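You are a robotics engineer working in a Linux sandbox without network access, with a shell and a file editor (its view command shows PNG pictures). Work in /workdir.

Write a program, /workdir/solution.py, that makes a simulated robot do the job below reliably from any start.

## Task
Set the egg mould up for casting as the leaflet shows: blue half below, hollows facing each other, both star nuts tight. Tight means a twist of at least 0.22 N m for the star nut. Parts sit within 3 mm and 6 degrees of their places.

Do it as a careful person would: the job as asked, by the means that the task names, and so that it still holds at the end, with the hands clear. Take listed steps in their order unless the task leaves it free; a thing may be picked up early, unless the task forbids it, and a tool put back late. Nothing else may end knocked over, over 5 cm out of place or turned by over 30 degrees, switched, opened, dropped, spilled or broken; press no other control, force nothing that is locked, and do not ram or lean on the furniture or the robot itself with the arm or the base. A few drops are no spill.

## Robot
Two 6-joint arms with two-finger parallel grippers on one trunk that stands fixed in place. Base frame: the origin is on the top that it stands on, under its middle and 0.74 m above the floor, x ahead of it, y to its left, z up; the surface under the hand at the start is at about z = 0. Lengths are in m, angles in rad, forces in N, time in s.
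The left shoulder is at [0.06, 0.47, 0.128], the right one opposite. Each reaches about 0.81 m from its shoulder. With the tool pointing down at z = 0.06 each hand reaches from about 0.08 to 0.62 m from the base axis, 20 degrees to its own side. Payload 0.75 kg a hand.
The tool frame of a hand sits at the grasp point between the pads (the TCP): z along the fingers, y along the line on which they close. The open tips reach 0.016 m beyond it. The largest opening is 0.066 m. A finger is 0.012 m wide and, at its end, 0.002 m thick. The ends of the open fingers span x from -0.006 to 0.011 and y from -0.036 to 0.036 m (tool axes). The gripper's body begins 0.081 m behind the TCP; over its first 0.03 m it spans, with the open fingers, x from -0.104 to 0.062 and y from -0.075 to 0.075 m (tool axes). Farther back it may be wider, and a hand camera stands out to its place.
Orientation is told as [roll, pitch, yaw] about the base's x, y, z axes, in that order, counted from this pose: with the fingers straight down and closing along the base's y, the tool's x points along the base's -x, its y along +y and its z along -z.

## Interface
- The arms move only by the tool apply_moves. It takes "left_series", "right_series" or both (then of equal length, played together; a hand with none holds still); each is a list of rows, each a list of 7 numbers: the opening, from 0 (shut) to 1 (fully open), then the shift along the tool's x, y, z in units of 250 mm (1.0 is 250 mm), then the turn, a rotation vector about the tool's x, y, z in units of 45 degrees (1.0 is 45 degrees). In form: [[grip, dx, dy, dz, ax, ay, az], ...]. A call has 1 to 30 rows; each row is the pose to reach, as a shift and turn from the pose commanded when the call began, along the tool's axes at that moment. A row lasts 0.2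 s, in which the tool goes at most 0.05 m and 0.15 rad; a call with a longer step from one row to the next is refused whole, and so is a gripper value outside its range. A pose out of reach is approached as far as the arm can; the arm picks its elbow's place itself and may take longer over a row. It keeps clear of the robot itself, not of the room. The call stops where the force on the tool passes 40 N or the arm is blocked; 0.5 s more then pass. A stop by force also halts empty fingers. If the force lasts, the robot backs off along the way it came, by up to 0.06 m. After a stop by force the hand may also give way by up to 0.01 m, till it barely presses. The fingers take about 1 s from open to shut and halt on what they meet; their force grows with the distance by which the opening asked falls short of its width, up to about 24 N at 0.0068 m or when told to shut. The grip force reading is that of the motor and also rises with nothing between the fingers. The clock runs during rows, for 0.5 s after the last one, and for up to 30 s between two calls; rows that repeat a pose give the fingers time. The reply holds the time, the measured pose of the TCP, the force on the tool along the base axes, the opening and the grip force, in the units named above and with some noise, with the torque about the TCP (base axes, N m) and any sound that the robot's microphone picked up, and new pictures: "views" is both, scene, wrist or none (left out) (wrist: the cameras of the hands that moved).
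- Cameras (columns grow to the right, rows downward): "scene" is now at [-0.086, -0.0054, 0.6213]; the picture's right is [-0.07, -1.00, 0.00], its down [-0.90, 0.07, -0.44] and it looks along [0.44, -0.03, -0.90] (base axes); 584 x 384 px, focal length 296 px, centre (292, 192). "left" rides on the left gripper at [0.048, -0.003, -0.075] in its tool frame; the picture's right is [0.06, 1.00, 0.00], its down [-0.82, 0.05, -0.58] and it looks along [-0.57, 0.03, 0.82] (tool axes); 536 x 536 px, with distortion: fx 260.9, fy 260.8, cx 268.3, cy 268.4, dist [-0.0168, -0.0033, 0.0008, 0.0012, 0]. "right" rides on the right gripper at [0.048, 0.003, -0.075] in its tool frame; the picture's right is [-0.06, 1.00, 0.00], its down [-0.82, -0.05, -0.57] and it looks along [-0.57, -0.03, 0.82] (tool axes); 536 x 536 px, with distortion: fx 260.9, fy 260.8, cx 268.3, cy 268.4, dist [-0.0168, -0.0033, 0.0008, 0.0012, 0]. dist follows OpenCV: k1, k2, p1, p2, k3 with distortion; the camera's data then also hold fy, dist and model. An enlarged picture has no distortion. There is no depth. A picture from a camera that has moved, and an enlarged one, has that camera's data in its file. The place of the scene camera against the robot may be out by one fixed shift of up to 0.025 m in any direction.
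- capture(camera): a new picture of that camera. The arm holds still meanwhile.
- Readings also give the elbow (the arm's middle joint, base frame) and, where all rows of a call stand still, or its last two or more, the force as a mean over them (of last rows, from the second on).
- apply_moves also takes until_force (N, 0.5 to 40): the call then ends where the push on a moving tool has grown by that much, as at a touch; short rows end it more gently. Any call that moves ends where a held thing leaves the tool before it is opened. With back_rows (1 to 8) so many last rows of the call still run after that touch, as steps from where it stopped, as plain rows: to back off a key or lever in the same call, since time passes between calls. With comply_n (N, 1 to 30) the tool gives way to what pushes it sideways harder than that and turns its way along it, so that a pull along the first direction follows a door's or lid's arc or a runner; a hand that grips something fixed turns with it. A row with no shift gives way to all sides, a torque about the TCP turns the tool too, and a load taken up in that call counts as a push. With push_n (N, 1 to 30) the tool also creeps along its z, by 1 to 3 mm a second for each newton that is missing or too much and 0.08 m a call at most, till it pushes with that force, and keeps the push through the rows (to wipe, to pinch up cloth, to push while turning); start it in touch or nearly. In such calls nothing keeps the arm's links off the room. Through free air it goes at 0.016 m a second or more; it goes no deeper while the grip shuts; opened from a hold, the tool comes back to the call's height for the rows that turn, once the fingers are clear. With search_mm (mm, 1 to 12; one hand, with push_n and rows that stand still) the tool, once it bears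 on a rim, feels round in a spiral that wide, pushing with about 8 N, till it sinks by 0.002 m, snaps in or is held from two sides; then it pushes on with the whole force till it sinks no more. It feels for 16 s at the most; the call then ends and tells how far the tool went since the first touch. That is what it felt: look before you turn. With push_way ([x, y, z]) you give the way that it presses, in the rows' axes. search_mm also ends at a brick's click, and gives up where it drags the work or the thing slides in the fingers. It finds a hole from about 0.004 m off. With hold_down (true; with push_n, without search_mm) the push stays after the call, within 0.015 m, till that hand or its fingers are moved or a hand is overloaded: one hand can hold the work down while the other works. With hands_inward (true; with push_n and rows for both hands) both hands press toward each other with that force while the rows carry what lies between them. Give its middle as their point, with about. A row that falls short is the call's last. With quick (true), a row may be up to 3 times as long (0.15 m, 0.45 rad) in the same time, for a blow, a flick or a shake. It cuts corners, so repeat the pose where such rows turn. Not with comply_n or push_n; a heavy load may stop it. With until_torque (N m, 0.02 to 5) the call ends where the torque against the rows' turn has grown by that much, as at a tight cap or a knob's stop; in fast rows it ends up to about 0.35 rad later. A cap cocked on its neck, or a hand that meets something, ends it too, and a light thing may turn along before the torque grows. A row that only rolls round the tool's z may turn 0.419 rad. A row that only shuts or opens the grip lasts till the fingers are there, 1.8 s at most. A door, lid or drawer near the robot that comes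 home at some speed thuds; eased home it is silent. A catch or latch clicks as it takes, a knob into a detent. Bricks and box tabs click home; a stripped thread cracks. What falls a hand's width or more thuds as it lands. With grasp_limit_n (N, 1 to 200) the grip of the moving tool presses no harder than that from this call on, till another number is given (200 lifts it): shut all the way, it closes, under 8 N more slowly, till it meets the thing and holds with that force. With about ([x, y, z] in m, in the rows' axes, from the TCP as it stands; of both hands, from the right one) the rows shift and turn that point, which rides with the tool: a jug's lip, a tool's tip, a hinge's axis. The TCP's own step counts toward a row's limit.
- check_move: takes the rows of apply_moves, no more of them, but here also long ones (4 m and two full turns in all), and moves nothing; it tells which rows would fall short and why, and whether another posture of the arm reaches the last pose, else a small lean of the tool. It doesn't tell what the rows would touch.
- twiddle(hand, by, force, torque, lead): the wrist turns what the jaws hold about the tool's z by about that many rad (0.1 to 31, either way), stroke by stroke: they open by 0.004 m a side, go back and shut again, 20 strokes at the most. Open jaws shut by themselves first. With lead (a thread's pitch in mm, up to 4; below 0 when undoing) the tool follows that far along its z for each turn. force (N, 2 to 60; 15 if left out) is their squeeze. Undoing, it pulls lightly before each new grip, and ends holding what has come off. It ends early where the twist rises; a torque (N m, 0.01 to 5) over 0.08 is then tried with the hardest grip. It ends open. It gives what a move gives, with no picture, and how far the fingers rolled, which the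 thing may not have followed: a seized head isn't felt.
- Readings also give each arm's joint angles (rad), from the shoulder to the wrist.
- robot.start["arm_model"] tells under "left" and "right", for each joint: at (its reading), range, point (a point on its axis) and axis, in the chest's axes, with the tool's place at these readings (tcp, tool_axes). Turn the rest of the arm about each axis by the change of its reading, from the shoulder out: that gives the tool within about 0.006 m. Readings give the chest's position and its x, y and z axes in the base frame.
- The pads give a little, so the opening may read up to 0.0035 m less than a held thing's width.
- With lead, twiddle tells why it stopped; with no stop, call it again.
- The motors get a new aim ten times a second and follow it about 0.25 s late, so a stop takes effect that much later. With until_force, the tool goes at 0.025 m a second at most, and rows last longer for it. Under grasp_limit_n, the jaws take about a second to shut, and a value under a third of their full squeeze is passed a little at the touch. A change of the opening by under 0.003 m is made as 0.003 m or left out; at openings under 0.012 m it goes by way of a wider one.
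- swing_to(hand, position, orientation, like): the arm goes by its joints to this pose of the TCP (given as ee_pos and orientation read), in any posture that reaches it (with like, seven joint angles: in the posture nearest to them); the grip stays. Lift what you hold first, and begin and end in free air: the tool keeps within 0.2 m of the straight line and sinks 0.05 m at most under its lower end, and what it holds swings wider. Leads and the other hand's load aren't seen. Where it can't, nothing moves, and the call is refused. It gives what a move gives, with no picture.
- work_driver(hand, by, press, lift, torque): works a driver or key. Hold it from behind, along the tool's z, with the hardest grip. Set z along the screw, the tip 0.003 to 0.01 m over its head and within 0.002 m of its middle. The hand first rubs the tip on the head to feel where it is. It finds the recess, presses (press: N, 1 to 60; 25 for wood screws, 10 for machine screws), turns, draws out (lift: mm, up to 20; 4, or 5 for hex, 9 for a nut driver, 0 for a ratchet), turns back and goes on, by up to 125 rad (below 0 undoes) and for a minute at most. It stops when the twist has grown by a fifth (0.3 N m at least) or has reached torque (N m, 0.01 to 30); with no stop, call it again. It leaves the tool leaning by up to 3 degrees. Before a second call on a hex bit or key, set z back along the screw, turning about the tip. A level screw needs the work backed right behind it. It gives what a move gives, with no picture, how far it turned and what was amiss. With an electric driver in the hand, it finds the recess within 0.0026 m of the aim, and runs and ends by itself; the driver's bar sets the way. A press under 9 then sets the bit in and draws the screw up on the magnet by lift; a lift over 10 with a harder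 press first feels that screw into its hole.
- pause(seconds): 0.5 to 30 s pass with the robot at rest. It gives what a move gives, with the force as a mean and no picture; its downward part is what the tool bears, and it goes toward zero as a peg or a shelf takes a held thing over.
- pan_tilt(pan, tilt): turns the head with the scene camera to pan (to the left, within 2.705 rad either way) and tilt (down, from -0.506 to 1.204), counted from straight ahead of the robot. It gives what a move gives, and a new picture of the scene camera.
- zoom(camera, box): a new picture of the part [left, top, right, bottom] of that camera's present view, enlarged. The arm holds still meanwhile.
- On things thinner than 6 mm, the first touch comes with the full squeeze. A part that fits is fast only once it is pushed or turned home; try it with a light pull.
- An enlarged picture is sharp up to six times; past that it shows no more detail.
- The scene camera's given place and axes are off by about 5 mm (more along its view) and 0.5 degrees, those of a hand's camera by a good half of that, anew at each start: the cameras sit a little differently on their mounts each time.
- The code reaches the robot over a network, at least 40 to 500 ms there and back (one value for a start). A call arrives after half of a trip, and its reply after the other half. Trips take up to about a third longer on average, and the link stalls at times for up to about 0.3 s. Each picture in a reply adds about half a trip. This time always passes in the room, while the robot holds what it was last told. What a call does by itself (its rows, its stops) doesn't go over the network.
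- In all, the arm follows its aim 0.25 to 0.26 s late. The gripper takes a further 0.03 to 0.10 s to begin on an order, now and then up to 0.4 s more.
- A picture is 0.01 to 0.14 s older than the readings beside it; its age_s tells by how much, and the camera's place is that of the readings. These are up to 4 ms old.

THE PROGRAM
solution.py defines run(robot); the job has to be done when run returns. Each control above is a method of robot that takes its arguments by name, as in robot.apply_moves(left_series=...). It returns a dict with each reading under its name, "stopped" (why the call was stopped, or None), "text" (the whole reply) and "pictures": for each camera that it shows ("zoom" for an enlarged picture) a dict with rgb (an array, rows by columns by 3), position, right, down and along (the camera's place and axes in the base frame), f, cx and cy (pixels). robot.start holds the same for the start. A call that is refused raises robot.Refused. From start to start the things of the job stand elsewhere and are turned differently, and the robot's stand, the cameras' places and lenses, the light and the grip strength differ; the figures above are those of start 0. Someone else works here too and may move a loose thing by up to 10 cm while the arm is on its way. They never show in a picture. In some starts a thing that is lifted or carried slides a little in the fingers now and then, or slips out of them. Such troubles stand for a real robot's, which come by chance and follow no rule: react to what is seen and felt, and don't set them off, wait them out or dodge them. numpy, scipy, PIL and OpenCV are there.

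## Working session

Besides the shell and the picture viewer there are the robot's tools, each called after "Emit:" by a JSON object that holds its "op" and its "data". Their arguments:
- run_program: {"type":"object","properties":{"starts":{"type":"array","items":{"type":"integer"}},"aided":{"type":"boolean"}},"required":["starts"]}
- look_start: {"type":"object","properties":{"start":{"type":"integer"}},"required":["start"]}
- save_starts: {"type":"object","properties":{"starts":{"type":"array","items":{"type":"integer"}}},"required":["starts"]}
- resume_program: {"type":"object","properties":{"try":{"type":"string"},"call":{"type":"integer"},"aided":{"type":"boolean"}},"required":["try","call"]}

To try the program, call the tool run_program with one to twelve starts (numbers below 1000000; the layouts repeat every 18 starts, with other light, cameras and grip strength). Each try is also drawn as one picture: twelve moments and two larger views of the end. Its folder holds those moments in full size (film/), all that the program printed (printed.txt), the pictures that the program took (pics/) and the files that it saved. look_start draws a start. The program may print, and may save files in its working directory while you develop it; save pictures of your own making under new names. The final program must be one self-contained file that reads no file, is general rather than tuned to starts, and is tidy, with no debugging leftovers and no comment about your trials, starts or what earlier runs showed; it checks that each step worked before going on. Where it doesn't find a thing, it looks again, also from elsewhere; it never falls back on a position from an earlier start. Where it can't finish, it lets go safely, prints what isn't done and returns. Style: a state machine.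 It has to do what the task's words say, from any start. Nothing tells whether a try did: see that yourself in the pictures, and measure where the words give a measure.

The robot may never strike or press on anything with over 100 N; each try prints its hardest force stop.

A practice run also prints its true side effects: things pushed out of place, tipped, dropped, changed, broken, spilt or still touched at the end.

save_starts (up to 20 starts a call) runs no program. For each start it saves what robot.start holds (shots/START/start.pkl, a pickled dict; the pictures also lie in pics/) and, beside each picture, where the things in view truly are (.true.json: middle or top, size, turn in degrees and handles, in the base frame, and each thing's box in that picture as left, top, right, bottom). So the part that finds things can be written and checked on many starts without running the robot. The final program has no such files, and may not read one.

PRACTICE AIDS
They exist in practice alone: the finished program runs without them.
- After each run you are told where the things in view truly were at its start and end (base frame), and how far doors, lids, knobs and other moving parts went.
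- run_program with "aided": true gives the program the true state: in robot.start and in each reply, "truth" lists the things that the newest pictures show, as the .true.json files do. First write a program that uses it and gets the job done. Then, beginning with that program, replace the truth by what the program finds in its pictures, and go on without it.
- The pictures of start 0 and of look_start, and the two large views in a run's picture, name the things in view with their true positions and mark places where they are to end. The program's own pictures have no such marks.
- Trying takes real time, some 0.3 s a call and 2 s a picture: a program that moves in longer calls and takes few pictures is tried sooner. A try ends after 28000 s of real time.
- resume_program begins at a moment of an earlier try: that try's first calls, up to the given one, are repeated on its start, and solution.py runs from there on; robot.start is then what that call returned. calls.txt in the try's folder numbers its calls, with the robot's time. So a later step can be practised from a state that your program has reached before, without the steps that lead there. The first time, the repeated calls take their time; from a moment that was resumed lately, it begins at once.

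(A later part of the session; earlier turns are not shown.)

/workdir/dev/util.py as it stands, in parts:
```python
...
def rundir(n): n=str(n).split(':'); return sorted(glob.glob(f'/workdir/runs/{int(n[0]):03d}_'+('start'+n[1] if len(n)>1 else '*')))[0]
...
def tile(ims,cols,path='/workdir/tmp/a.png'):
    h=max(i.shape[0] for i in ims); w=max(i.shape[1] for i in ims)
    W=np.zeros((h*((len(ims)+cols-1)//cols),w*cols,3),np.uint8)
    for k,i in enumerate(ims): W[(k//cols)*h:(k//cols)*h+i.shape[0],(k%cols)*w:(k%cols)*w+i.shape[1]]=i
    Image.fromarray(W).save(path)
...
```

```bash
cd /workdir && cat dev/log.py dev/mk.sh dev/rs.sh dev/lg.sh dev/sm.sh dev/ins.py dev/vm.py dev/util.py dev/t15.py; ls; ls runs; nproc; free -g
```

```text
# ======== dev logging
import time as _time
_L=open('log.txt','w'); _S={'n':0,'clock':0,'truth':None,'img':None,'eye':None,'calls':0}
np.set_printoptions(precision=1,suppress=True,linewidth=200,floatmode='fixed')
def LOG(*a): print(*a,file=_L,flush=True)
def _d(d): return f'{d[:3]*1e3}{np.degrees(d[3:])}'
def _flush():
    if _S['img'] is not None: cv2.imwrite(f"v{_S['n']:03d}.jpg",_S['img'][...,::-1],[1,88])
    _S['img']=None
def _draw(eye,thing,fit,ok):
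    if _S['eye'] is not eye:
        _flush(); _S['eye']=eye; _S['n']+=1; _S['sc']=2 if eye.arm else 1
        _S['img']=cv2.resize(eye.view.rgb,None,fx=_S['sc'],fy=_S['sc'],interpolation=cv2.INTER_CUBIC)
    if _S['img'] is None: return
    p=carry(fit.pose,fit.outline(fit.pose)[0])
    for u in eye.view.project(p[p[:,2]>0.01]):
        u=(u+0.5)*_S['sc']-0.5
        if abs(u).max()<5000: cv2.circle(_S['img'],(int(u[0]*16),int(u[1]*16)),20,((255,255,0) if thing.arm else (0,255,0)) if ok else (255,0,0),-1,cv2.LINE_AA,4)
_fit=Bench.fit
def _f(s,eye,t,*a,**k):
    f=_fit(s,eye,t,*a,**k); _S['fits'].append(f); return f
Bench.fit=_f; _S['fits']=[]; _S['all']=[]; _S['caps']=0
_acc=Bench.accept
def _ac(s,eye,t,f,*a,**k):
    _S['fit']=f; _acc(s,eye,t,f,*a,**k)
    if eye.arm: _S['all'].append((_S['caps'],t.kind.name,bool(t.arm),bool(t.seat),f.pose,f.support,f.count,eye.arm.mount,eye.arm.opening))
Bench.accept=_ac
_obs=Bench.observe
def _o(s,eye,t,*a,**k):
    _S['fits']=[]; _S['fit']=None; r=_obs(s,eye,t,*a,**k); f=_S['fit'] or _S['fits'][0]
    if f is not _S['fits'][0]: LOG(f"    JUMP from s{_S['fits'][0].support:.2f}")
    _draw(eye,t,f,r); d=gap(f.pose,f.guess)
    R=eye.place()[:3,:3] if not t.arm else t.arm.mount[:3,:3]
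    if f.count>=20 or t.arm: LOG(f"    v{_S['n']} {'held ' if t.arm else ''}{t.kind.name} {'ok' if r else 'NO'} s{f.support:.2f} n{f.count} u{f.surprise:.1f} {_d(axes(R)@d)}")
    return r
Bench.observe=_o
_anc=Bench.anchor
def _a(s,eye,things):
    g=eye.sight(things[0])[0]; r=_anc(s,eye,things); d=gap(eye.sight(things[0])[0],g)
    if not r or norm(d[:3])>2e-3: LOG('    anchor',r,len(things),_d(d))
    if not r: _S['eye']=eye; _flush(); _S['n']+=1; _S['sc']=2; _S['img']=cv2.resize(eye.view.rgb,None,fx=2,fy=2)
    return r
Bench.anchor=_a
def _brief(r,h):
    return {a.replace(h,''):b for a,b in r.items() if b is not None and not a.startswith(({'left':'right','right':'left'}[h],'chest','head','text','truth','pictures','clock')) and not any(w in a for w in ('joint','elbow','mean','grip_f','orient','ee_pos'))}
class _R:
    def __init__(s,r): s._r=r; s.start=r.start; s.Refused=r.Refused
    def __getattr__(s,n):
        f=getattr(s._r,n)
        def g(**k):
            r=f(**k); _S['calls']+=1; _S['clock']=r.get('clock',_S['clock'])
            if n=='capture' and k['camera']!='scene': _S['caps']+=1
            if r.get('truth'): _S['truth']=r['truth']
            if r.get('stopped'): LOG('    STOPPED',n,r['stopped'])
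            if r.get('sound'): LOG('    SOUND',r['sound'])
            if n=='check_move' and any('short' in a for a in r): LOG('    CHECK',len(list(k.values())[0]),[b for a,b in r.items() if 'short' in a])
            if 'push_n' in k or 'until_torque' in k or 'until_force' in k: LOG('    PUSH',{a:b for a,b in k.items() if 'series' not in a and a!='push_way'},_brief(r,'left' if 'left_series' in k else 'right'))
            if n=='twiddle': LOG('    twiddle',k,_brief(r,k['hand']))
            return r
        return g
def _wrap(name):
    f=getattr(Job,name)
    def g(s,*a,**k):
        LOG(f"{name} #{_S['calls']} t{_S['clock']:.0f}", *( [s.stance.arm.hand,s.thing.kind.name,'seat' if s.seat else 'relay',f"lean {np.degrees(np.arccos(-s.stance.tool[2,2])):.0f}",s.thing.middle()*1e3] if name=='approach' else []))
        try: return f(s,*a,**k)
        except Exception as e: LOG('  EXC',repr(e)); raise
        finally: _flush()
    g.__name__=name; setattr(Job,name,g)
for _n in 'survey approach descend grasp carry_over put_down align insert start_nut screw back_off release withdraw finish recover search leave reroute report inspect push_home'.split():
    if hasattr(Job,_n): _wrap(_n)
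_line=Arm.line
def _l(s,T,*a,**k):
    d0=gap(T,s.tool()); _line(s,T,*a,**k); LOG(f"      line {_d(d0)} left {_d(gap(T,s.tool()))}"+(' press' if k.get('press') else ''))
Arm.line=_l
_fing=Arm.fingers
def _g(s,w,*a,**k):
    T=s.read; r=_fing(s,w,*a,**k); LOG(f"      fingers {w*1e3:.0f} -> {s.opening*1e3:.1f} moved {_d(gap(s.read,T))}"); return r
Arm.fingers=_g
_h=Job.height
def _hh(s):
    r=_h(s)
    if r!=_S.get('h'): LOG(f'      height {r*1e3:.1f}')
    _S['h']=r; return r
Job.height=_hh
import pickle as _pk
_G=[k for k in globals().values() if isinstance(k,Kind)]; _G+=[g for k in _G for g in k.grips]
def _save(job):
    class P(_pk.Pickler):
        def persistent_id(s,o):
            if o is job.robot: return 'robot'
            if isinstance(o,Plan): return 'plan'
            if isinstance(o,Kind): return 'K'+o.name
            if isinstance(o,Grip): return next(f'G{k.name}|{i}' for k in _G if isinstance(k,Kind) for i,g in enumerate(k.grips) if g is o)
            if isinstance(o,type) and o.__name__ in globals() and globals()[o.__name__] is o and o.__module__==Job.__module__: return 'C'+o.__name__
    with open(f"ck{_S['calls']}.pkl",'wb') as f: P(f).dump(job.__dict__)
    p=job.bench.first
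    if p and not _S.get('first'):
        _S['first']=1; v=p.eye.view; _pk.dump((v.rgb,v.f,v.centre,v.given),open('first.pkl','wb'))
def _load(path,robot):
    K={k.name:k for k in _G if isinstance(k,Kind)}
    class U(_pk.Unpickler):
        def persistent_load(s,i):
            if i=='robot': return robot
            if i=='plan': return True
            if i[0]=='K': return K[i[1:]]
            if i[0]=='C': return globals()[i[1:]]
            a,b=i[1:].split('|'); return K[a].grips[min(int(b),len(K[a].grips)-1)]
    job=Job.__new__(Job); job.__dict__.update(U(open(path,'rb')).load())
    if job.bench.first:
        rgb,f,c,G=_pk.load(open(path.rsplit('/',1)[0]+'/first.pkl','rb'))
        v=View(dict(rgb=rgb,f=f[0],cx=c[0]+.5,cy=c[1]+.5,position=G[:3,3],right=G[:3,0],down=G[:3,1],along=G[:3,2]))
        job.bench.first=Plan(Eye(v,v.given,[job.bench.head]),(np.abs(GRID-(0.3,0))<(0.22,0.35)).all(-1))
    return job
def _ck(name):
    f=getattr(Job,name)
    def g(s,*a,**k):
        _save(s); return f(s,*a,**k)
    g.__name__=name; setattr(Job,name,g)
for _n in ('approach','align','survey'):
    if hasattr(Job,_n): _ck(_n)
_loc=Bench.locate
def _lc(s,eye,t,g):
    r=_loc(s,eye,t,g)
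    if s.first or not t.found: LOG(f"    LOCATE {t.kind.name} {t.found} {r:.2f} of {len(g)} at {t.middle()*1e3} tilt {np.degrees(np.arccos(np.clip(t.pose[2,2],-1,1))):.0f}")
    return r
Bench.locate=_lc
import builtins as _bi
def print(*a,**k):
    if 'file' not in k: LOG('  PRINT',*a); a=(f"#{_S['calls']}",)+a
    _bi.print(*a,**k)
RESUME=None
_run=run
def run(robot):
    t0=_time.time()
    try:
        if RESUME:
            job=_load(RESUME[0],_R(robot)); _S['calls']=RESUME[1]; first=getattr(job,RESUME[2]); sv=Job.survey
            def once(s):
                Job.survey=sv; return first()
            Job.survey=once; job.run()
        else: _run(_R(robot))
    finally: _flush(); LOG('end',_S['calls'],_S['clock'],'real',round(_time.time()-t0)); _pk.dump(_S['all'],open('fits.pkl','wb'))
#!/bin/bash
cd /workdir; cat src/*.py "$@" > solution.py; python3 -m py_compile solution.py && wc -l solution.py
#!/bin/bash
# usage: rs.sh RUN START CALL STATE [extra files]
cd /workdir; d=$(ls -d /workdir/runs/$(printf %03d $1)_start$2|head -1)
echo "RESUME=('$d/ck$3.pkl',$3,'$4')" > tmp/res.py; dev/mk.sh dev/log.py tmp/res.py "${@:5}"; ls $d/ck$3.pkl
#!/bin/bash
# usage: lg.sh RUN START [from-regex] [lines]
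d=$(ls -d /workdir/runs/$(printf %03d $1)_start$2*|head -1)
awk '/^survey/{s=1;print;next} /^[a-z]/{s=0} !(s&&/ ok /){print}' $d/log.txt | sed -n "/${3:-.}/,\$p" | head -${4:-60} | sed 's/  */ /g; s/\[ /[/g' | cut -c1-${5:-130}
#!/bin/bash
# short log: sm.sh RUN START [from] [lines] [width]
/workdir/dev/lg.sh $1 $2 "${3:-^approach}" 2000 ${5:-250} | grep -v " ok s\| NO s\|anchor True" | grep -v "^ line.*\]$" | grep -v "^grasp\|^descend\|^withdraw\|^carry\|^align\|fingers\|^push_home\|^release\|^insert" | sed 's/^ line.*left/ left/' | awk '/^ left/{printf "%s",$0;next}{print}' | head -${4:-60}
# per insertion: part, heights, pushes, outcome
import sys,re,glob
for d in sorted(glob.glob(f'/workdir/runs/{int(sys.argv[1]):03d}_start*')):
    out=[];part='';on=False;L=open(d+'/log.txt').read().split('\n')
    for l in L:
        w=l.split()
        if not w: continue
        if w[0]=='approach': part=w[4][:3]+w[3][0].upper()
        if l[0]!=' ':
            if w[0]=='insert': on=True; out.append(f'| {part}{w[1]}')
            elif w[0]=='push_home': pass
            elif on: on=False; out.append({'release':'ok','start_nut':'ok','back_off':'BACK'}.get(w[0],w[0].upper()))
        elif on:
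            if w[0]=='height': out.append(w[1])
            if w[0]=='PUSH': out.append('SEARCH' if 'search_mm' in l else 'PUSH')
    s=' '.join(out).split('|')
    if len(sys.argv)>2: s=[x for x in s if re.search(sys.argv[2],x)]
    print(d.split('/')[-1],'|'.join(s))
# usage: vm.py RUN[:start] COLS SCALE [crop x0,y0,x1,y1] ids
import sys; exec(open('/workdir/dev/util.py').read())
d=rundir(sys.argv[1]); cols=int(sys.argv[2]); sc=float(sys.argv[3]); a=sys.argv[4:]; crop=None
if ',' in a[0]: crop=[int(x) for x in a[0].split(',')]; a=a[1:]
ims=[]
for k in a:
    im=cv2.imread(f'{d}/v{int(k):03d}.jpg')[...,::-1]
    if crop: im=im[crop[1]:crop[3],crop[0]:crop[2]]
    im=cv2.resize(im,None,fx=sc,fy=sc,interpolation=cv2.INTER_AREA); cv2.putText(im,k,(4,16),0,.6,(255,0,255),2); ims.append(im)
tile(ims,cols)
import glob, json, pickle, sys, time
from PIL import Image
def load_src(upto='z'):
    code=''
    for f in sorted(glob.glob('/workdir/src/*.py')):
        if f.split('/')[-1][0] <= upto: code+=open(f).read()
    return code
def rundir(n): n=str(n).split(':'); return sorted(glob.glob(f'/workdir/runs/{int(n[0]):03d}_'+('start'+n[1] if len(n)>1 else '*')))[0]
def loadpic(path):
    d=json.load(open(path[:-4]+'.json')); d['rgb']=np.array(Image.open(path).convert('RGB')); return d
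def pic(n,k,cam=''): return loadpic(sorted(glob.glob(f'{rundir(n)}/pics/{k:03d}_{cam}*.png'))[0])
def overlay(view, body, T, blockers=(), sc=2, img=None, col=(0,255,0)):
    if img is None: img=cv2.resize(view.rgb,None,fx=sc,fy=sc,interpolation=cv2.INTER_CUBIC)
    p,t=visible_edges([(s,T@pl) for s,pl in body],blockers)
    for u in view.project(p):
        u=(u+0.5)*sc-0.5
        if abs(u).max()<5000: cv2.circle(img,(int(u[0]*16),int(u[1]*16)),16,col,-1,cv2.LINE_AA,4)
    return img
def tile(ims,cols,path='/workdir/tmp/a.png'):
    h=max(i.shape[0] for i in ims); w=max(i.shape[1] for i in ims)
    W=np.zeros((h*((len(ims)+cols-1)//cols),w*cols,3),np.uint8)
    for k,i in enumerate(ims): W[(k//cols)*h:(k//cols)*h+i.shape[0],(k%cols)*w:(k%cols)*w+i.shape[1]]=i
    Image.fromarray(W).save(path)
import numpy as np, cv2
np.set_printoptions(precision=4,suppress=True,linewidth=200)
def dimfit(make, dims, free, data, its=6, reach=(2.5,2,1.5,1,.7,.5), show=True):
    """data: list of [views, T, prior, blockers]"""
    from scipy.spatial import cKDTree
    dims=dict(dims)
    G=[d[1] for d in data]
    Ts=[Fit(d[0],make(**dims),d[1],d[2],d[3]).pose for d in data]
    for it in range(its):
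        b0=make(**dims); bs=[make(**{**dims,k:dims[k]+0.01}) for k in free]
        n=len(free); H=np.eye(n)*0.1; g=np.zeros(n); keep=[]
        for (views,_,prior,bl),T,G0 in zip(data,Ts,G):
            p,t=visible_edges([(s,T@pl) for s,pl in b0],bl)
            trees=[]
            for b in bs:
                q=np.vstack([carry(T@pl,s.edges(inv(T@pl)[:3,3])[0]) for s,pl in b]); trees.append((q,cKDTree(q)))
            A=[];r=[];w=[]
            for v in views:
                tr=Trace(v,p,t,T[:3,3])
                if len(tr.pixels)<5: continue
                rc=reach[min(it,len(reach)-1)]
                off,c=v.edges_near(tr.pixels,tr.normals,max(rc*MM*np.median(tr.scale),1.5+rc))
                D=np.stack([((v.project(q[k.query(tr.points)[1]])-tr.pixels)*tr.normals).sum(1)/0.01 for q,k in trees],1)
                D=np.where(np.abs(D)>3*tr.scale[:,None]*MM,0,D)
                nz=np.hypot(0.3,0.08*MM*tr.scale)
                A.append(np.c_[D,tr.across]/nz[:,None]); r.append(off/nz); w.append(c/(1+(off/nz/(6*rc))**2))
            A=np.vstack(A);r=np.concatenate(r);w=np.concatenate(w)*0.3
            Hh=(A.T*w)@A; gg=(A.T*w)@r; S=np.linalg.inv(prior); Hh[n:,n:]+=S; gg[n:]-=S@gap(T,G0)
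            K=np.linalg.inv(Hh[n:,n:]); H+=Hh[:n,:n]-Hh[:n,n:]@K@Hh[n:,:n]; g+=gg[:n]-Hh[:n,n:]@K@gg[n:]; keep.append((K,gg[n:],Hh[n:,:n]))
        d=np.linalg.solve(H,g)
        for k,x in zip(free,d): dims[k]+=x
        Ts=[nudge(T,K@(a-B@d)) for T,(K,a,B) in zip(Ts,keep)]
    print({k:(round(float(dims[k]),2),round(float(s),2)) for k,s in zip(free,np.sqrt(np.diag(np.linalg.inv(H))))})
    return dims,Ts
def ori(r): 
    from scipy.spatial.transform import Rotation
    return Rotation.from_euler('xyz',r).as_matrix()@np.diag([-1.,1,-1])
UPTO='h'; exec(open('/workdir/dev/fake.py').read())
np.set_printoptions(precision=3)
old=Bench.locate
def loc(s,eye,t,g):
    r=old(s,eye,t,g); sc.append(f'{t.kind.name[:3]}{r*100:.0f}'); return r
Bench.locate=loc
for n in [int(a) for a in sys.argv[1:]] or LAY:
    b=Bench(FakeRobot(n)); t0=time.time(); sc=[]
    v=sview(n); b.survey(Eye(v,v.given,[b.head]))
    print(n,f'{time.time()-t0:.1f}s',report(b,n),'leaf',b.leaflet.pose[:2,3],round(np.degrees(heading(b.leaflet.pose))),' '.join(sc))
    pickle.dump([(t.pose,t.found) for t in b.things]+[b.bare],open(f'/workdir/tmp/lay{n}.pkl','wb'))
__pycache__
dev
pics
runs
shots
solution.py
src
start0
tmp
002_start0
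003_start2
004_start2
005_start2
006_start2
006_start6
007_start0
007_start1
007_start12
007_start13
007_start15
007_start16
007_start17
007_start3
007_start4
007_start5
007_start6
007_start9
008_start6
009_start12
010_start0
011_start0
011_start1
011_start3
011_start4
012_start0
012_start12
013_start0
013_start12
014_start0
014_start12
015_start0
015_start12
016_start0
016_start12
016_start3
017_start0
018_start108
018_start109
018_start111
018_start120
019_start108
2
               total        used        free      shared  buff/cache   available
Mem:               3           0           3           0           0           3
Swap:              0           0           0
```

View /workdir/start0/pics/000_scene.png

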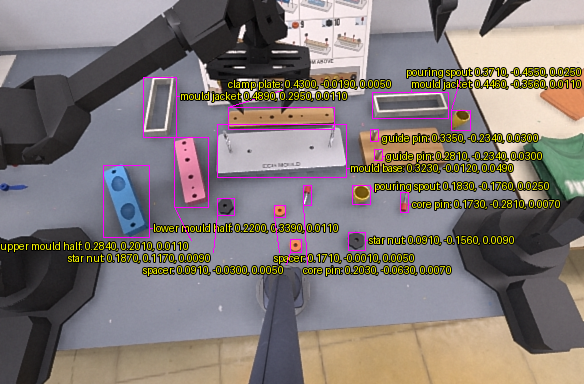

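```bash
cd /workdir && cp -r src tmp/src18 && ls runs/018_start109 | head -20; ls runs/018_start109/pics | wc -l; du -sh runs; df -h . | tail -1; cat dev/fake.py; for s in 108 109 111 120; do echo == $s; cat runs/018_start$s/printed.txt | head -40; done
```

```text
calls.txt
ck0.pkl
ck102.pkl
ck114.pkl
ck132.pkl
ck144.pkl
ck161.pkl
ck175.pkl
ck191.pkl
ck207.pkl
ck219.pkl
ck234.pkl
ck244.pkl
ck256.pkl
ck26.pkl
ck281.pkl
ck297.pkl
ck300.pkl
ck302.pkl
ck312.pkl
466
1.5G	runs
/dev/vda        252G  3.0G   79G   4% /
exec(open('/workdir/dev/sv.py').read().replace("load_src('e')","load_src(UPTO)").replace("def stitch","def stitch_old"))
class FakeRobot:
    class Refused(Exception): pass
    def __init__(s,n): s.start=pickle.load(open(f'/workdir/shots/{n%18}/start.pkl','rb'))
def report(b,n):
    tr=truth(n); s=''
    pairs=[]
    for t in b.things:
        c=[(norm(carry(T,k.middle)-t.middle()),T) for k,T in tr if k is t.kind]
        if not t.found: s+=f' MISSING {t.kind.name};'
        elif c: pairs.append((t,min(c,key=lambda x:x[0])[1]))
    A=np.array([t.middle()[:2] for t,T in pairs]); B=np.array([carry(T,t.kind.middle)[:2] for t,T in pairs])
    M,_=cv2.estimateAffinePartial2D(A*1e3,B*1e3); e=norm(A*1e3@M[:,:2].T+M[:,2]-B*1e3)
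    for (t,T),x in zip(pairs,e):
        ang=np.degrees(np.arccos(np.clip(t.pose[:3,2]@T[:3,2],-1,1)))
        yaw=np.degrees(wrap(heading(t.pose)-heading(T),2*np.pi/t.kind.folds)) if t.kind.folds and t.kind is not NUT else 0
        if (x>2.5 or ang>5 or abs(yaw)>2) and len([1 for k,_ in tr if k is t.kind])==b.STOCK.count(t.kind): s+=f' {t.kind.name} off {x:.1f}mm {ang:.0f} {yaw:.0f};'
    return f'scale {np.hypot(*M[0,:2]):.4f} rms {np.sqrt(np.median(e**2)):.1f}'+s
== 108
#65 approach: the blue half is not where it was
#91 carry_over: the left arm was stopped: stopped in row 5 (left hand): the held thing left the tool; the commanded pose is now the measured one
#209 back_off: the pink half does not go in
#239 back_off: the pink half does not go in
#376 align: the base is not in sight
#392 align: the base is not in sight
#408 align: the base is not in sight
#423 carry_over: the right arm was stopped: stopped in row 18 (right hand): the held thing left the tool; the commanded pose is now the measured one
#439 approach: the clamp plate is not where it was
#474 descend: a move is out of the right arm's reach
#500 align: the base is not in sight
#516 align: the base is not in sight
#532 align: the base is not in sight
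#548 align: the base is not in sight
#857 the core pin is not in its place
#861 approach: the core pin is not where it was
#876 approach: the core pin is not where it was
#952 approach: the core pin is not where it was
#988 approach: the core pin is not where it was
#1031 approach: the core pin is not where it was
#1075 approach: the core pin is not where it was
#1120 approach: the core pin is not where it was
#1177 search: no core pin is to be found
#1178 Not done: a core pin is not in its place.
#1178 Not done: a spout is not in its place.
#1178 Not done: a spout is not in its place.
== 109
#130 back_off: the blue half does not go in
#232 carry_over: the left arm was stopped: stopped in row 5 (left hand): the held thing left the tool; the commanded pose is now the measured one
#298 align: the base is not in sight
#301 survey: the right arm was stopped: stopped in row 4 (right hand): the held thing left the tool; the commanded pose is now the measured one
#733 The mould is set up.
== 111
#77 grasp: the left arm was stopped: stopped in row 5 (left hand): the held thing left the tool; the commanded pose is now the measured one
#227 align: the base is not in sight
#243 align: the base is not in sight
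#259 align: the base is not in sight
#275 align: the base is not in sight
#312 align: the base is not in sight
#328 align: the base is not in sight
#344 align: the base is not in sight
#360 align: the base is not in sight
#396 align: the base is not in sight
#412 align: the base is not in sight
#428 align: the base is not in sight
#444 align: the base is not in sight
#447 survey: the right arm was stopped: stopped in row 16 (right hand): the held thing left the tool; the commanded pose is now the measured one
#475 align: the base is not in sight
#478 survey: the right arm was stopped: stopped in row 7 (right hand): the held thing left the tool; the commanded pose is now the measured one
#493 approach: the clamp plate is not where it was
#508 approach: the clamp plate is not where it was
#523 approach: the clamp plate is not where it was
#564 align: the base is not in sight
#580 align: the base is not in sight
#596 align: the base is not in sight
#612 align: the base is not in sight
#634 withdraw: the clamp plate is not where it was
#660 align: the base is not in sight
#676 align: the base is not in sight
#692 align: the base is not in sight
#708 align: the base is not in sight
#746 align: the base is not in sight
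#762 align: the base is not in sight
#785 Not done: a clamp plate is not in its place.
#785 Not done: a spacer is not in its place.
#785 Not done: a spacer is not in its place.
#785 Not done: a star nut is not in its place.
#785 Not done: a star nut is not in its place.
#785 Not done: a core pin is not in its place.
#785 Not done: a core pin is not in its place.
#785 Not done: a spout is not in its place.
#785 Not done: a spout is not in its place.
== 120
#166 push_home: the right arm was stopped: stopped in row 9 (right hand): the force on the tool passed its limit at 43 N (the readings are from after the stop); the commanded pose is now the measured one
#224 grasp: the left arm was stopped: stopped in row 7 (left hand): the held thing left the tool; the commanded pose is now the measured one
#302 the clamp plate is not in its place
#682 approach: the spout is not where it was
#764 the spout is not to be seen in its place
#807 the spout is not to be seen in its place
#852 the spout is not to be seen in its place
#901 the spout is not to be seen in its place
#950 the spout is not to be seen in its place
#993 the spout is not to be seen in its place
#1032 the spout is not to be seen in its place
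#1075 the spout is not to be seen in its place
#1117 the spout is not to be seen in its place
#1168 the spout is not to be seen in its place
#1209 the spout is not to be seen in its place
#1260 the spout is not to be seen in its place
#1273 approach: the spout is not where it was
#1311 align: the base is not in sight
#1324 the spout is not to be seen in its place
#1404 the spout is not to be seen in its place
#1447 the spout is not to be seen in its place
#1517 The mould is set up.
```

```bash
cd /workdir && dev/lg.sh 18 111 "^approach #19\|^approach #20" 75 170
```

```text
(no output)
```

```bash
cd /workdir && grep -n "^approach" runs/018_start109/log.txt | cut -c1-120; python3 dev/ins.py 18
```

```text
20:approach #9 t6 right guide pin seat lean 0 [ 282.8 -211.3   30.0]
87:approach #39 t78 right guide pin seat lean 20 [ 347.7 -216.4   30.4]
145:approach #67 t116 left blue half seat lean 10 [111.3 195.1  11.0]
344:approach #161 t254 left pink half seat lean 10 [247.8 302.0  11.0]
394:approach #191 t297 right jacket seat lean 10 [ 456.9 -267.3   10.4]
450:approach #219 t341 left jacket seat lean 10 [408.0 341.9  10.5]
486:approach #244 t376 left jacket seat lean 10 [418.9 339.9  10.5]
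553:approach #281 t429 right clamp plate seat lean 10 [420.0 -11.2   4.9]
604:approach #312 t477 right clamp plate seat lean 10 [473.6 -67.9   5.0]
647:approach #338 t514 right spacer seat lean 0 [193.8 -76.9   4.5]
711:approach #362 t552 left spacer seat lean 0 [464.7 168.4   4.5]
768:approach #389 t596 right star nut seat lean 0 [ 175.1 -358.0    8.5]
770:approach #391 t604 right star nut seat lean 0 [ 175.1 -358.0    8.5]
829:approach #418 t703 left star nut seat lean 0 [ 69.8 -86.6   8.7]
831:approach #420 t708 left star nut seat lean 0 [ 69.8 -86.6   8.7]
908:approach #454 t814 right star nut seat lean 0 [ 324.5 -128.8   96.3]
941:approach #467 t902 left star nut seat lean 0 [309.5 107.5  96.4]
970:approach #478 t975 right star nut seat lean 1 [ 321.0 -126.8   92.9]
1001:approach #492 t1021 left star nut seat lean 0 [309.2 107.9  92.9]
1026:approach #505 t1061 right star nut seat lean 1 [ 321.1 -127.2   91.6]
1056:approach #516 t1099 left star nut seat lean 0 [308.4 107.7  91.6]
1080:approach #529 t1139 right star nut seat lean 1 [ 319.7 -127.7   91.0]
1114:approach #543 t1174 left star nut seat lean 1 [309.1 108.4  90.9]
1142:approach #556 t1211 right star nut seat lean 3 [ 319.1 -128.3   91.6]
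1181:approach #571 t1251 left star nut seat lean 1 [308.6 108.6  91.0]
1211:approach #585 t1288 right core pin seat lean 44 [ 336.7 -420.9    7.0]
1273:approach #615 t1338 right core pin relay lean 1 [124.9 -76.7   7.1]
1301:approach #634 t1367 left core pin seat lean 45 [134.1   6.6   7.0]
1367:approach #666 t1419 right spout seat lean 10 [ 180.1 -245.2   24.9]
1426:approach #695 t1466 left spout seat lean 10 [191.4 -20.5  25.2]
018_start108 | guiR#29 5.4 -0.4 ok | guiR#55 4.0 0.6 ok | bluL#131 31.8 13.3 1.7 ok | pinL#160 20.6 SEARCH 20.1 BACK | pinL#171 20.8 SEARCH 20.4 BACK | pinL#182 20.3 SEARCH 19.8 BACK | pinL#206 21.3 SEARCH 20.5 BACK | pinL#235 19.0 SEARCH 6.2 5.3 BACK | pinL#288 11.8 1.3 ok | jacR#319 37.7 16.9 0.5 ok | jacL#355 15.4 1.1 ok | claL#593 25.7 10.0 1.4 ok | spaL#624 16.5 -2.9 ok | spaR#652 17.4 0.9 ok | staR#677 9.0 ok | staL#709 7.9 ok | corR#848 27.6 SEARCH 23.3 20.4 PUSH -2.5 ok | corL#931 22.8 8.8 -0.8 ok
018_start109 | guiR#33 3.7 -0.2 ok | guiR#61 4.3 0.4 ok | bluL#87 30.6 11.0 8.4 BACK | bluL#98 32.6 12.7 8.4 BACK | bluL#110 32.4 13.8 8.5 BACK | bluL#126 30.4 11.9 8.6 BACK | bluL#154 33.3 14.2 2.6 ok | pinL#185 9.9 0.2 ok | jacR#212 34.3 15.8 2.8 ok | jacL#275 14.8 1.5 ok | claR#331 26.1 8.0 1.1 ok | spaR#356 14.8 -2.2 ok | spaL#383 17.0 -3.5 ok | staR#413 7.7 ok | staL#448 9.9 SEARCH 8.3 ok | corR#608 21.0 6.3 -0.6 ok | corL#659 21.6 5.9 -1.3 ok | spoR#689 7.4 -0.1 ok | spoL#724 9.1 -0.0 ok
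018_start111 | guiR#30 3.9 -0.5 ok | guiR#60 3.1 0.0 ok | bluL#112 32.5 13.1 1.0 ok | pinL#141 11.0 1.7 ok | jacR#174 38.7 15.9 1.4 ok | jacL#206 13.4 0.3 ok
018_start120 | guiR#30 3.8 -0.2 ok | guiR#61 3.3 -0.4 ok | bluR#93 31.9 12.8 0.3 ok | pinL#124 8.9 1.9 ok | jacR#162 36.6 23.7 PUSH RECOVER | jacR#203 36.5 16.1 1.6 ok | jacL#259 14.4 1.6 ok | claR#295 26.5 9.9 0.2 ok | claR#322 26.4 10.2 2.0 ok | spaR#349 16.0 -3.1 ok | spaR#379 15.0 -2.5 ok | staL#409 15.2 SEARCH 7.4 ok | staR#458 9.1 ok | corR#624 22.0 8.5 -1.3 ok | corR#672 21.9 6.7 -0.5 ok | spoR#714 7.3 -0.4 ok | spoR#754 7.7 -0.3 ok | spoR#797 7.7 -1.3 ok | spoR#842 8.5 -0.6 ok | spoR#891 7.6 -0.2 ok | spoR#940 7.6 -0.7 ok | spoR#983 8.6 -0.2 ok | spoR#1022 7.7 -0.7 ok | spoR#1065 7.4 -0.1 ok | spoR#1107 6.8 -0.9 ok | spoR#1158 8.0 0.2 ok | spoR#1199 7.3 -0.1 ok | spoR#1250 4.5 -1.3 ok | spoR#1350 8.2 0.0 ok | spoR#1394 8.3 0.2 ok | spoR#1437 8.4 -0.1 ok | spoL#1507 7.2 -0.5 ok
```

```bash
cd /workdir && grep -n "^approach" runs/018_start111/log.txt | cut -c1-120 | head -12; dev/lg.sh 18 111 "^approach #21" 70 170
```

```text
20:approach #9 t6 right guide pin seat lean 0 [ 335.0 -231.9   30.0]
75:approach #36 t76 right guide pin seat lean 18 [ 283.8 -238.4   30.1]
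138:approach #66 t130 left blue half seat lean 10 [307.0 241.2  11.0]
179:approach #90 t174 left blue half seat lean 10 [306.4 240.8  11.0]
230:approach #119 t224 left pink half seat lean 10 [113.9 191.6  11.1]
273:approach #147 t274 right jacket seat lean 10 [ 561.8 -288.3   10.5]
328:approach #181 t341 left jacket seat lean 10 [518.7 348.1  10.5]
379:approach #212 t401 left clamp plate seat lean 10 [432.2  11.1   4.9]
508:approach #297 t549 right clamp plate seat lean 10 [160.4  39.2   5.1]
634:approach #382 t698 right clamp plate seat lean 11 [199.7  21.0   5.0]
756:approach #458 t822 right clamp plate seat lean 10 [ 309.8 -460.5    5.0]
808:approach #490 t878 right clamp plate seat lean 0 [ 389.0 -208.4    5.0]
approach #212 t401 left clamp plate seat lean 10 [432.2 11.1 4.9]
 anchor True 7 [0.2 0.7 -2.0][0.0 0.5 0.2]
 v57 base ok s0.96 n86 u0.4 [0.2 -0.1 0.1][0.0 -0.2 -0.0]
 v57 clamp plate ok s0.93 n169 u0.6 [-0.0 0.1 -0.6][0.0 0.0 0.0]
 v57 jacket ok s0.82 n20 u2.0 [-0.4 0.3 -1.5][0.2 0.5 0.0]
 v57 jacket ok s0.70 n29 u4.1 [1.9 0.1 -0.2][0.1 -2.0 0.1]
descend #216 t412
 line [0.3 0.2 -20.1][0.3 0.3 -0.2] left [0.2 0.6 -0.8][0.1 0.1 -0.1]
 v58 base ok s0.96 n81 u0.6 [-0.3 -0.2 0.3][0.0 -0.0 -0.0]
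 v58 clamp plate ok s0.90 n168 u0.7 [0.4 -0.0 -0.1][0.1 0.1 -0.0]
 line [0.4 0.6 -24.3][0.2 0.2 -0.2] left [-0.8 -1.4 0.8][-0.0 -0.2 -0.2]
 v59 base ok s0.96 n69 u1.1 [-0.5 -0.6 -0.5][-0.1 0.0 0.1]
 v59 clamp plate ok s0.86 n167 u1.0 [-0.2 0.4 -0.5][0.1 0.1 0.0]
 line [-1.2 -1.3 0.1][-0.0 -0.2 -0.1] left [-0.3 -0.2 0.7][0.1 0.1 -0.1]
grasp #221 t422
 fingers 0 -> 48.9 moved [-0.7 -0.3 0.6][-0.1 0.2 -0.0]
 line [0.0 0.0 45.0][0.0 0.0 0.0] left [-0.6 -0.4 3.9][-0.3 -0.0 -0.0]
 v60 held clamp plate ok s0.85 n157 u0.4 [0.2 0.1 0.4][-0.4 0.1 -0.0]
 v60 base ok s0.96 n71 u0.8 [0.1 -0.2 -0.0][-0.0 -0.2 0.0]
 v60 jacket ok s0.73 n30 u3.0 [1.3 0.1 -0.1][0.0 -1.0 0.1]
carry_over #224 t426
align #226 t431
 v61 held clamp plate ok s0.84 n156 u0.6 [0.0 0.1 0.3][0.2 -0.1 0.1]
 anchor False 7 [0.0 0.0 0.0][0.0 0.0 0.0]
 EXC Trouble('the base is not in sight')
 PRINT align: the base is not in sight
recover #227 t431
 fingers 0 -> 48.9 moved [0.1 -0.3 0.5][-0.1 -0.0 -0.0]
 line [0.0 0.0 55.0][0.0 0.0 0.0] left [0.2 -0.0 -1.2][0.1 -0.1 -0.1]
survey #229 t436
inspect #237 t443
 v64 jacket ok s0.80 n216 u2.2 [-0.0 -1.1 1.1][0.2 -0.5 -0.3]
reroute #240 t450
carry_over #240 t450
align #242 t458
 v65 held clamp plate ok s0.81 n157 u2.8 [-0.6 -0.2 1.8][0.0 0.4 -0.1]
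 anchor False 7 [0.0 0.0 0.0][0.0 0.0 0.0]
 EXC Trouble('the base is not in sight')
 PRINT align: the base is not in sight
recover #243 t458
 fingers 0 -> 48.9 moved [0.2 0.0 -0.2][0.0 -0.1 0.1]
 line [0.0 0.0 55.0][0.0 0.0 0.0] left [-1.2 1.0 -0.8][-0.1 0.0 -0.3]
survey #245 t463
inspect #253 t470
 v68 jacket ok s0.81 n216 u1.6 [-0.0 -0.8 1.1][0.1 -0.2 -0.2]
reroute #256 t476
carry_over #256 t476
align #258 t485
 v69 held clamp plate ok s0.81 n157 u1.7 [-0.7 -0.1 1.0][-0.0 0.1 -0.1]
 anchor False 7 [0.0 0.0 0.0][0.0 0.0 0.0]
 EXC Trouble('the base is not in sight')
 PRINT align: the base is not in sight
recover #259 t485
 fingers 0 -> 48.9 moved [0.1 0.0 0.3][0.0 0.0 0.0]
 line [0.0 0.0 55.0][0.0 0.0 0.0] left [0.2 -0.1 -1.6][-0.0 -0.1 -0.2]
survey #261 t489
inspect #269 t496
 v72 jacket ok s0.81 n216 u1.3 [-0.0 -0.6 1.0][0.1 -0.2 -0.1]
reroute #272 t503
carry_over #272 t503
align #274 t511
 v73 held clamp plate ok s0.83 n156 u2.6 [-0.6 0.2 1.4][0.0 -0.3 0.1]
 anchor False 7 [0.0 0.0 0.0][0.0 0.0 0.0]
 EXC Trouble('the base is not in sight')
 PRINT align: the base is not in sight
recover #275 t511
 fingers 0 -> 48.9 moved [0.1 0.2 0.1][-0.1 -0.0 0.1]
 line [0.0 0.0 55.0][0.0 0.0 0.0] left [-0.3 -0.3 -0.4][-0.0 0.1 -0.1]
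survey #277 t516
inspect #285 t522
```

```bash
cd /workdir && dev/lg.sh 18 109 "^approach #281" 95 170
```

```text
approach #281 t429 right clamp plate seat lean 10 [420.0 -11.2 4.9]
 v73 base ok s0.94 n100 u0.8 [-0.3 0.6 -0.4][0.2 -0.2 0.0]
 v73 clamp plate ok s0.93 n171 u1.1 [0.1 -0.2 0.9][-0.1 0.1 -0.0]
 v73 jacket ok s0.47 n37 u1.4 [-0.5 -0.4 0.6][0.1 0.2 0.1]
 v73 jacket ok s0.75 n32 u2.6 [-0.4 -0.9 -2.3][-0.1 -0.7 0.2]
descend #285 t440
 line [1.9 -0.6 -24.4][0.0 -0.1 -0.2] left [1.5 0.7 0.5][0.1 -0.1 -0.2]
 v74 base ok s0.95 n92 u0.5 [0.2 -0.1 0.3][-0.1 -0.0 -0.0]
 v74 clamp plate ok s0.91 n167 u1.5 [0.1 0.4 1.0][-0.1 0.1 0.0]
 line [1.7 0.9 -0.9][0.0 -0.1 -0.2] left [0.2 1.2 -1.4][-0.1 0.1 0.1]
 line [0.2 1.2 -23.4][-0.1 0.1 0.1] left [1.3 0.4 -3.0][0.0 0.1 -0.1]
 v75 base ok s0.94 n84 u0.5 [0.2 0.0 0.3][-0.0 0.1 -0.0]
 v75 clamp plate ok s0.90 n167 u0.9 [0.0 -0.0 0.5][-0.1 0.2 -0.0]
 line [1.4 0.2 -2.9][-0.0 0.2 -0.1] left [0.9 0.9 0.1][0.1 -0.2 -0.3]
 line [0.9 0.9 0.1][0.1 -0.2 -0.3] left [-0.3 -0.8 -0.7][-0.3 0.2 -0.2]
grasp #292 t450
 fingers 0 -> 49.0 moved [-0.1 -0.1 0.0][-0.1 0.1 -0.1]
 line [0.0 0.0 45.0][0.0 0.0 0.0] left [0.3 0.9 1.7][0.3 -0.2 0.0]
 v76 held clamp plate ok s0.90 n160 u0.7 [0.4 -0.1 -0.5][0.9 0.2 0.3]
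 v76 base ok s0.94 n58 u0.6 [0.0 0.4 -0.0][0.1 -0.1 -0.0]
 v76 jacket ok s0.66 n36 u1.6 [-0.2 -0.4 -1.3][-0.0 -0.3 0.1]
carry_over #295 t454
align #297 t458
 v77 held clamp plate NO s0.79 n159 u5.1 [-1.2 0.0 4.5][-0.2 0.0 0.1]
 EXC Trouble('the base is not in sight')
 PRINT align: the base is not in sight
recover #298 t458
 fingers 0 -> 49.0 moved [0.1 0.1 0.4][0.0 -0.1 -0.0]
 line [0.0 0.0 55.0][0.0 0.0 0.0] left [-0.4 0.0 3.4][0.2 0.0 0.2]
survey #300 t462
 STOPPED apply_moves stopped in row 4 (right hand): the held thing left the tool; the commanded pose is now the measured one
 EXC Trouble('the right arm was stopped: stopped in row 4 (right hand): the held thing left the tool; the commanded pose is now the measured one')
 PRINT survey: the right arm was stopped: stopped in row 4 (right hand): the held thing left the tool; the commanded pose is now the measured one
recover #301 t464
 fingers 0 -> 0.0 moved [0.0 -0.1 0.0][-0.0 0.1 0.0]
survey #302 t464
 LOCATE clamp plate True 0.91 of 6 at [473.6 -67.9 5.0] tilt 0
inspect #310 t470
 v79 jacket ok s0.87 n159 u0.9 [-0.2 -0.4 0.4][-0.1 0.0 0.2]
approach #312 t477 right clamp plate seat lean 10 [473.6 -67.9 5.0]
 anchor True 6 [-0.7 0.2 -2.4][0.2 -0.4 -0.1]
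 v80 base ok s0.95 n49 u0.6 [-0.4 0.1 0.1][0.2 0.1 0.1]
 v80 clamp plate ok s0.95 n171 u0.6 [0.2 0.1 0.4][-0.2 0.0 -0.0]
descend #315 t482
 line [1.6 1.6 -20.2][0.3 0.4 -0.4] left [0.5 1.0 0.1][0.0 0.0 0.1]
 v81 base ok s0.93 n35 u0.9 [-0.4 -0.4 0.2][0.1 0.2 -0.0]
 v81 clamp plate ok s0.93 n165 u0.5 [-0.1 0.1 0.3][-0.1 -0.0 0.0]
 line [0.3 0.9 -24.0][0.0 0.1 0.1] left [-0.5 0.2 -1.2][0.1 0.0 0.3]
 v82 clamp plate ok s0.89 n165 u1.0 [0.1 0.4 0.7][-0.1 -0.0 0.0]
grasp #319 t487
 fingers 0 -> 49.0 moved [-0.2 0.7 -1.3][0.3 -0.0 0.1]
 line [0.0 0.0 45.0][0.0 0.0 0.0] left [-0.5 -0.9 -0.2][0.0 -0.1 -0.1]
 v83 held clamp plate ok s0.88 n160 u0.4 [0.3 0.0 0.5][0.0 0.1 -0.3]
 v83 base ok s1.00 n34 u0.8 [0.6 -0.0 -0.4][-0.0 -0.1 0.0]
carry_over #322 t492
align #324 t496
 v84 held clamp plate ok s0.83 n160 u0.5 [-0.3 -0.1 0.3][0.1 -0.1 0.0]
 v84 base ok s0.99 n37 u0.5 [0.5 0.3 -0.1][0.1 -0.0 0.1]
 line [3.0 -0.2 -9.8][0.2 -0.3 -0.1] left [0.8 0.4 -0.4][-0.1 -0.1 -0.1]
 line [0.8 0.4 -0.4][-0.1 -0.1 -0.1] left [-0.4 0.1 -0.2][-0.1 -0.0 0.1]
 v85 held clamp plate ok s0.78 n160 u1.2 [-0.6 0.1 0.6][-0.0 -0.1 0.0]
 v85 base ok s0.98 n38 u0.4 [-0.1 0.2 -0.1][0.1 0.0 0.0]
 line [-0.5 -0.1 -5.1][0.1 0.0 0.2] left [0.4 -0.4 -0.2][-0.1 -0.0 0.1]
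 line [0.4 -0.4 -0.2][-0.1 -0.0 0.1] left [-0.2 0.2 -0.1][0.0 0.1 0.1]
 v86 held clamp plate ok s0.82 n160 u0.6 [-0.3 -0.0 0.3][-0.0 0.1 -0.0]
 v86 base ok s0.99 n37 u0.2 [-0.0 0.1 -0.0][0.0 0.0 0.1]
insert #331 t503
 line [-0.3 0.0 -13.7][-0.2 0.0 0.1] left [0.3 0.3 0.1][-0.1 0.0 -0.0] press
 height 26.1
push_home #332 t506
 line [0.3 0.3 -16.4][-0.1 0.0 -0.0] left [0.0 0.4 1.6][0.0 0.1 -0.2] press
 height 8.0
 line [0.0 0.4 -14.9][0.0 0.1 -0.2] left [-0.1 0.3 -7.2][-0.4 0.1 -0.1] press
 height 1.1
release #334 t509
 fingers 64 -> 63.9 moved [0.0 0.0 0.1][-0.0 -0.0 -0.1]
withdraw #336 t512
 line [0.0 0.0 35.0][0.0 0.0 0.0] left [-0.6 -1.0 -1.7][-0.3 0.2 -0.1]
 v87 base ok s0.97 n130 u1.3 [-0.0 -0.2 -0.3][-0.2 -0.4 -0.1]
 v87 clamp plate ok s0.72 n163 u1.7 [0.8 0.4 0.9][0.2 0.0 0.0]
 v87 jacket ok s0.85 n71 u1.8 [-0.6 0.0 0.7][0.3 -0.0 0.1]
 v87 pink half ok s0.54 n26 u2.2 [0.5 0.4 1.2][-0.2 0.0 -0.1]
approach #338 t514 right spacer seat lean 0 [193.8 -76.9 4.5]
 v88 base ok s0.96 n57 u2.0 [1.3 -0.8 -0.2][-0.1 -0.7 0.2]
 v88 spout ok s0.98 n98 u1.4 [-0.1 0.3 1.3][0.1 0.1 0.1]
 v88 star nut ok s0.70 n38 u1.6 [-0.4 -0.2 1.8][-0.2 0.1 0.2]
 v88 core pin ok s0.71 n79 u1.4 [0.1 -0.6 -1.0][1.3 -0.3 0.6]
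 v88 spacer ok s0.85 n77 u0.5 [0.1 0.2 0.3][-0.1 -0.1 0.0]
descend #341 t522
 line [0.7 -2.8 -20.1][-0.5 -0.6 -0.1] left [-0.2 -0.2 0.4][0.0 -0.3 0.2]
 v89 base ok s0.95 n46 u1.4 [0.8 -0.6 -0.3][0.1 -0.2 0.0]
 v89 spout ok s0.97 n74 u0.9 [0.2 0.2 0.5][0.2 -0.1 0.0]
 v89 core pin ok s0.72 n83 u1.3 [0.2 0.2 0.2][0.8 -0.1 0.1]
 v89 spacer ok s0.89 n79 u0.8 [-0.2 0.1 0.6][-0.1 -0.0 0.0]
 line [-0.1 -0.4 -23.7][0.1 -0.4 0.1] left [-1.0 -0.6 -0.5][-0.2 -0.1 0.3]
```

```bash
cd /workdir && python3 - <<'E'
import subprocess
exec(open('/workdir/dev/util.py').read())
ims=[]
for r,k in (('18:111',61),('18:111',62),('18:109',77),('18:109',84),('18:109',86),('18:109',87)):
    im=cv2.imread(f'{rundir(r)}/v{k:03d}.jpg')[...,::-1]; im=cv2.resize(im,None,fx=.5,fy=.5,interpolation=cv2.INTER_AREA); ims.append(im)
tile(ims,3)
E
```

```text
(no output)
```

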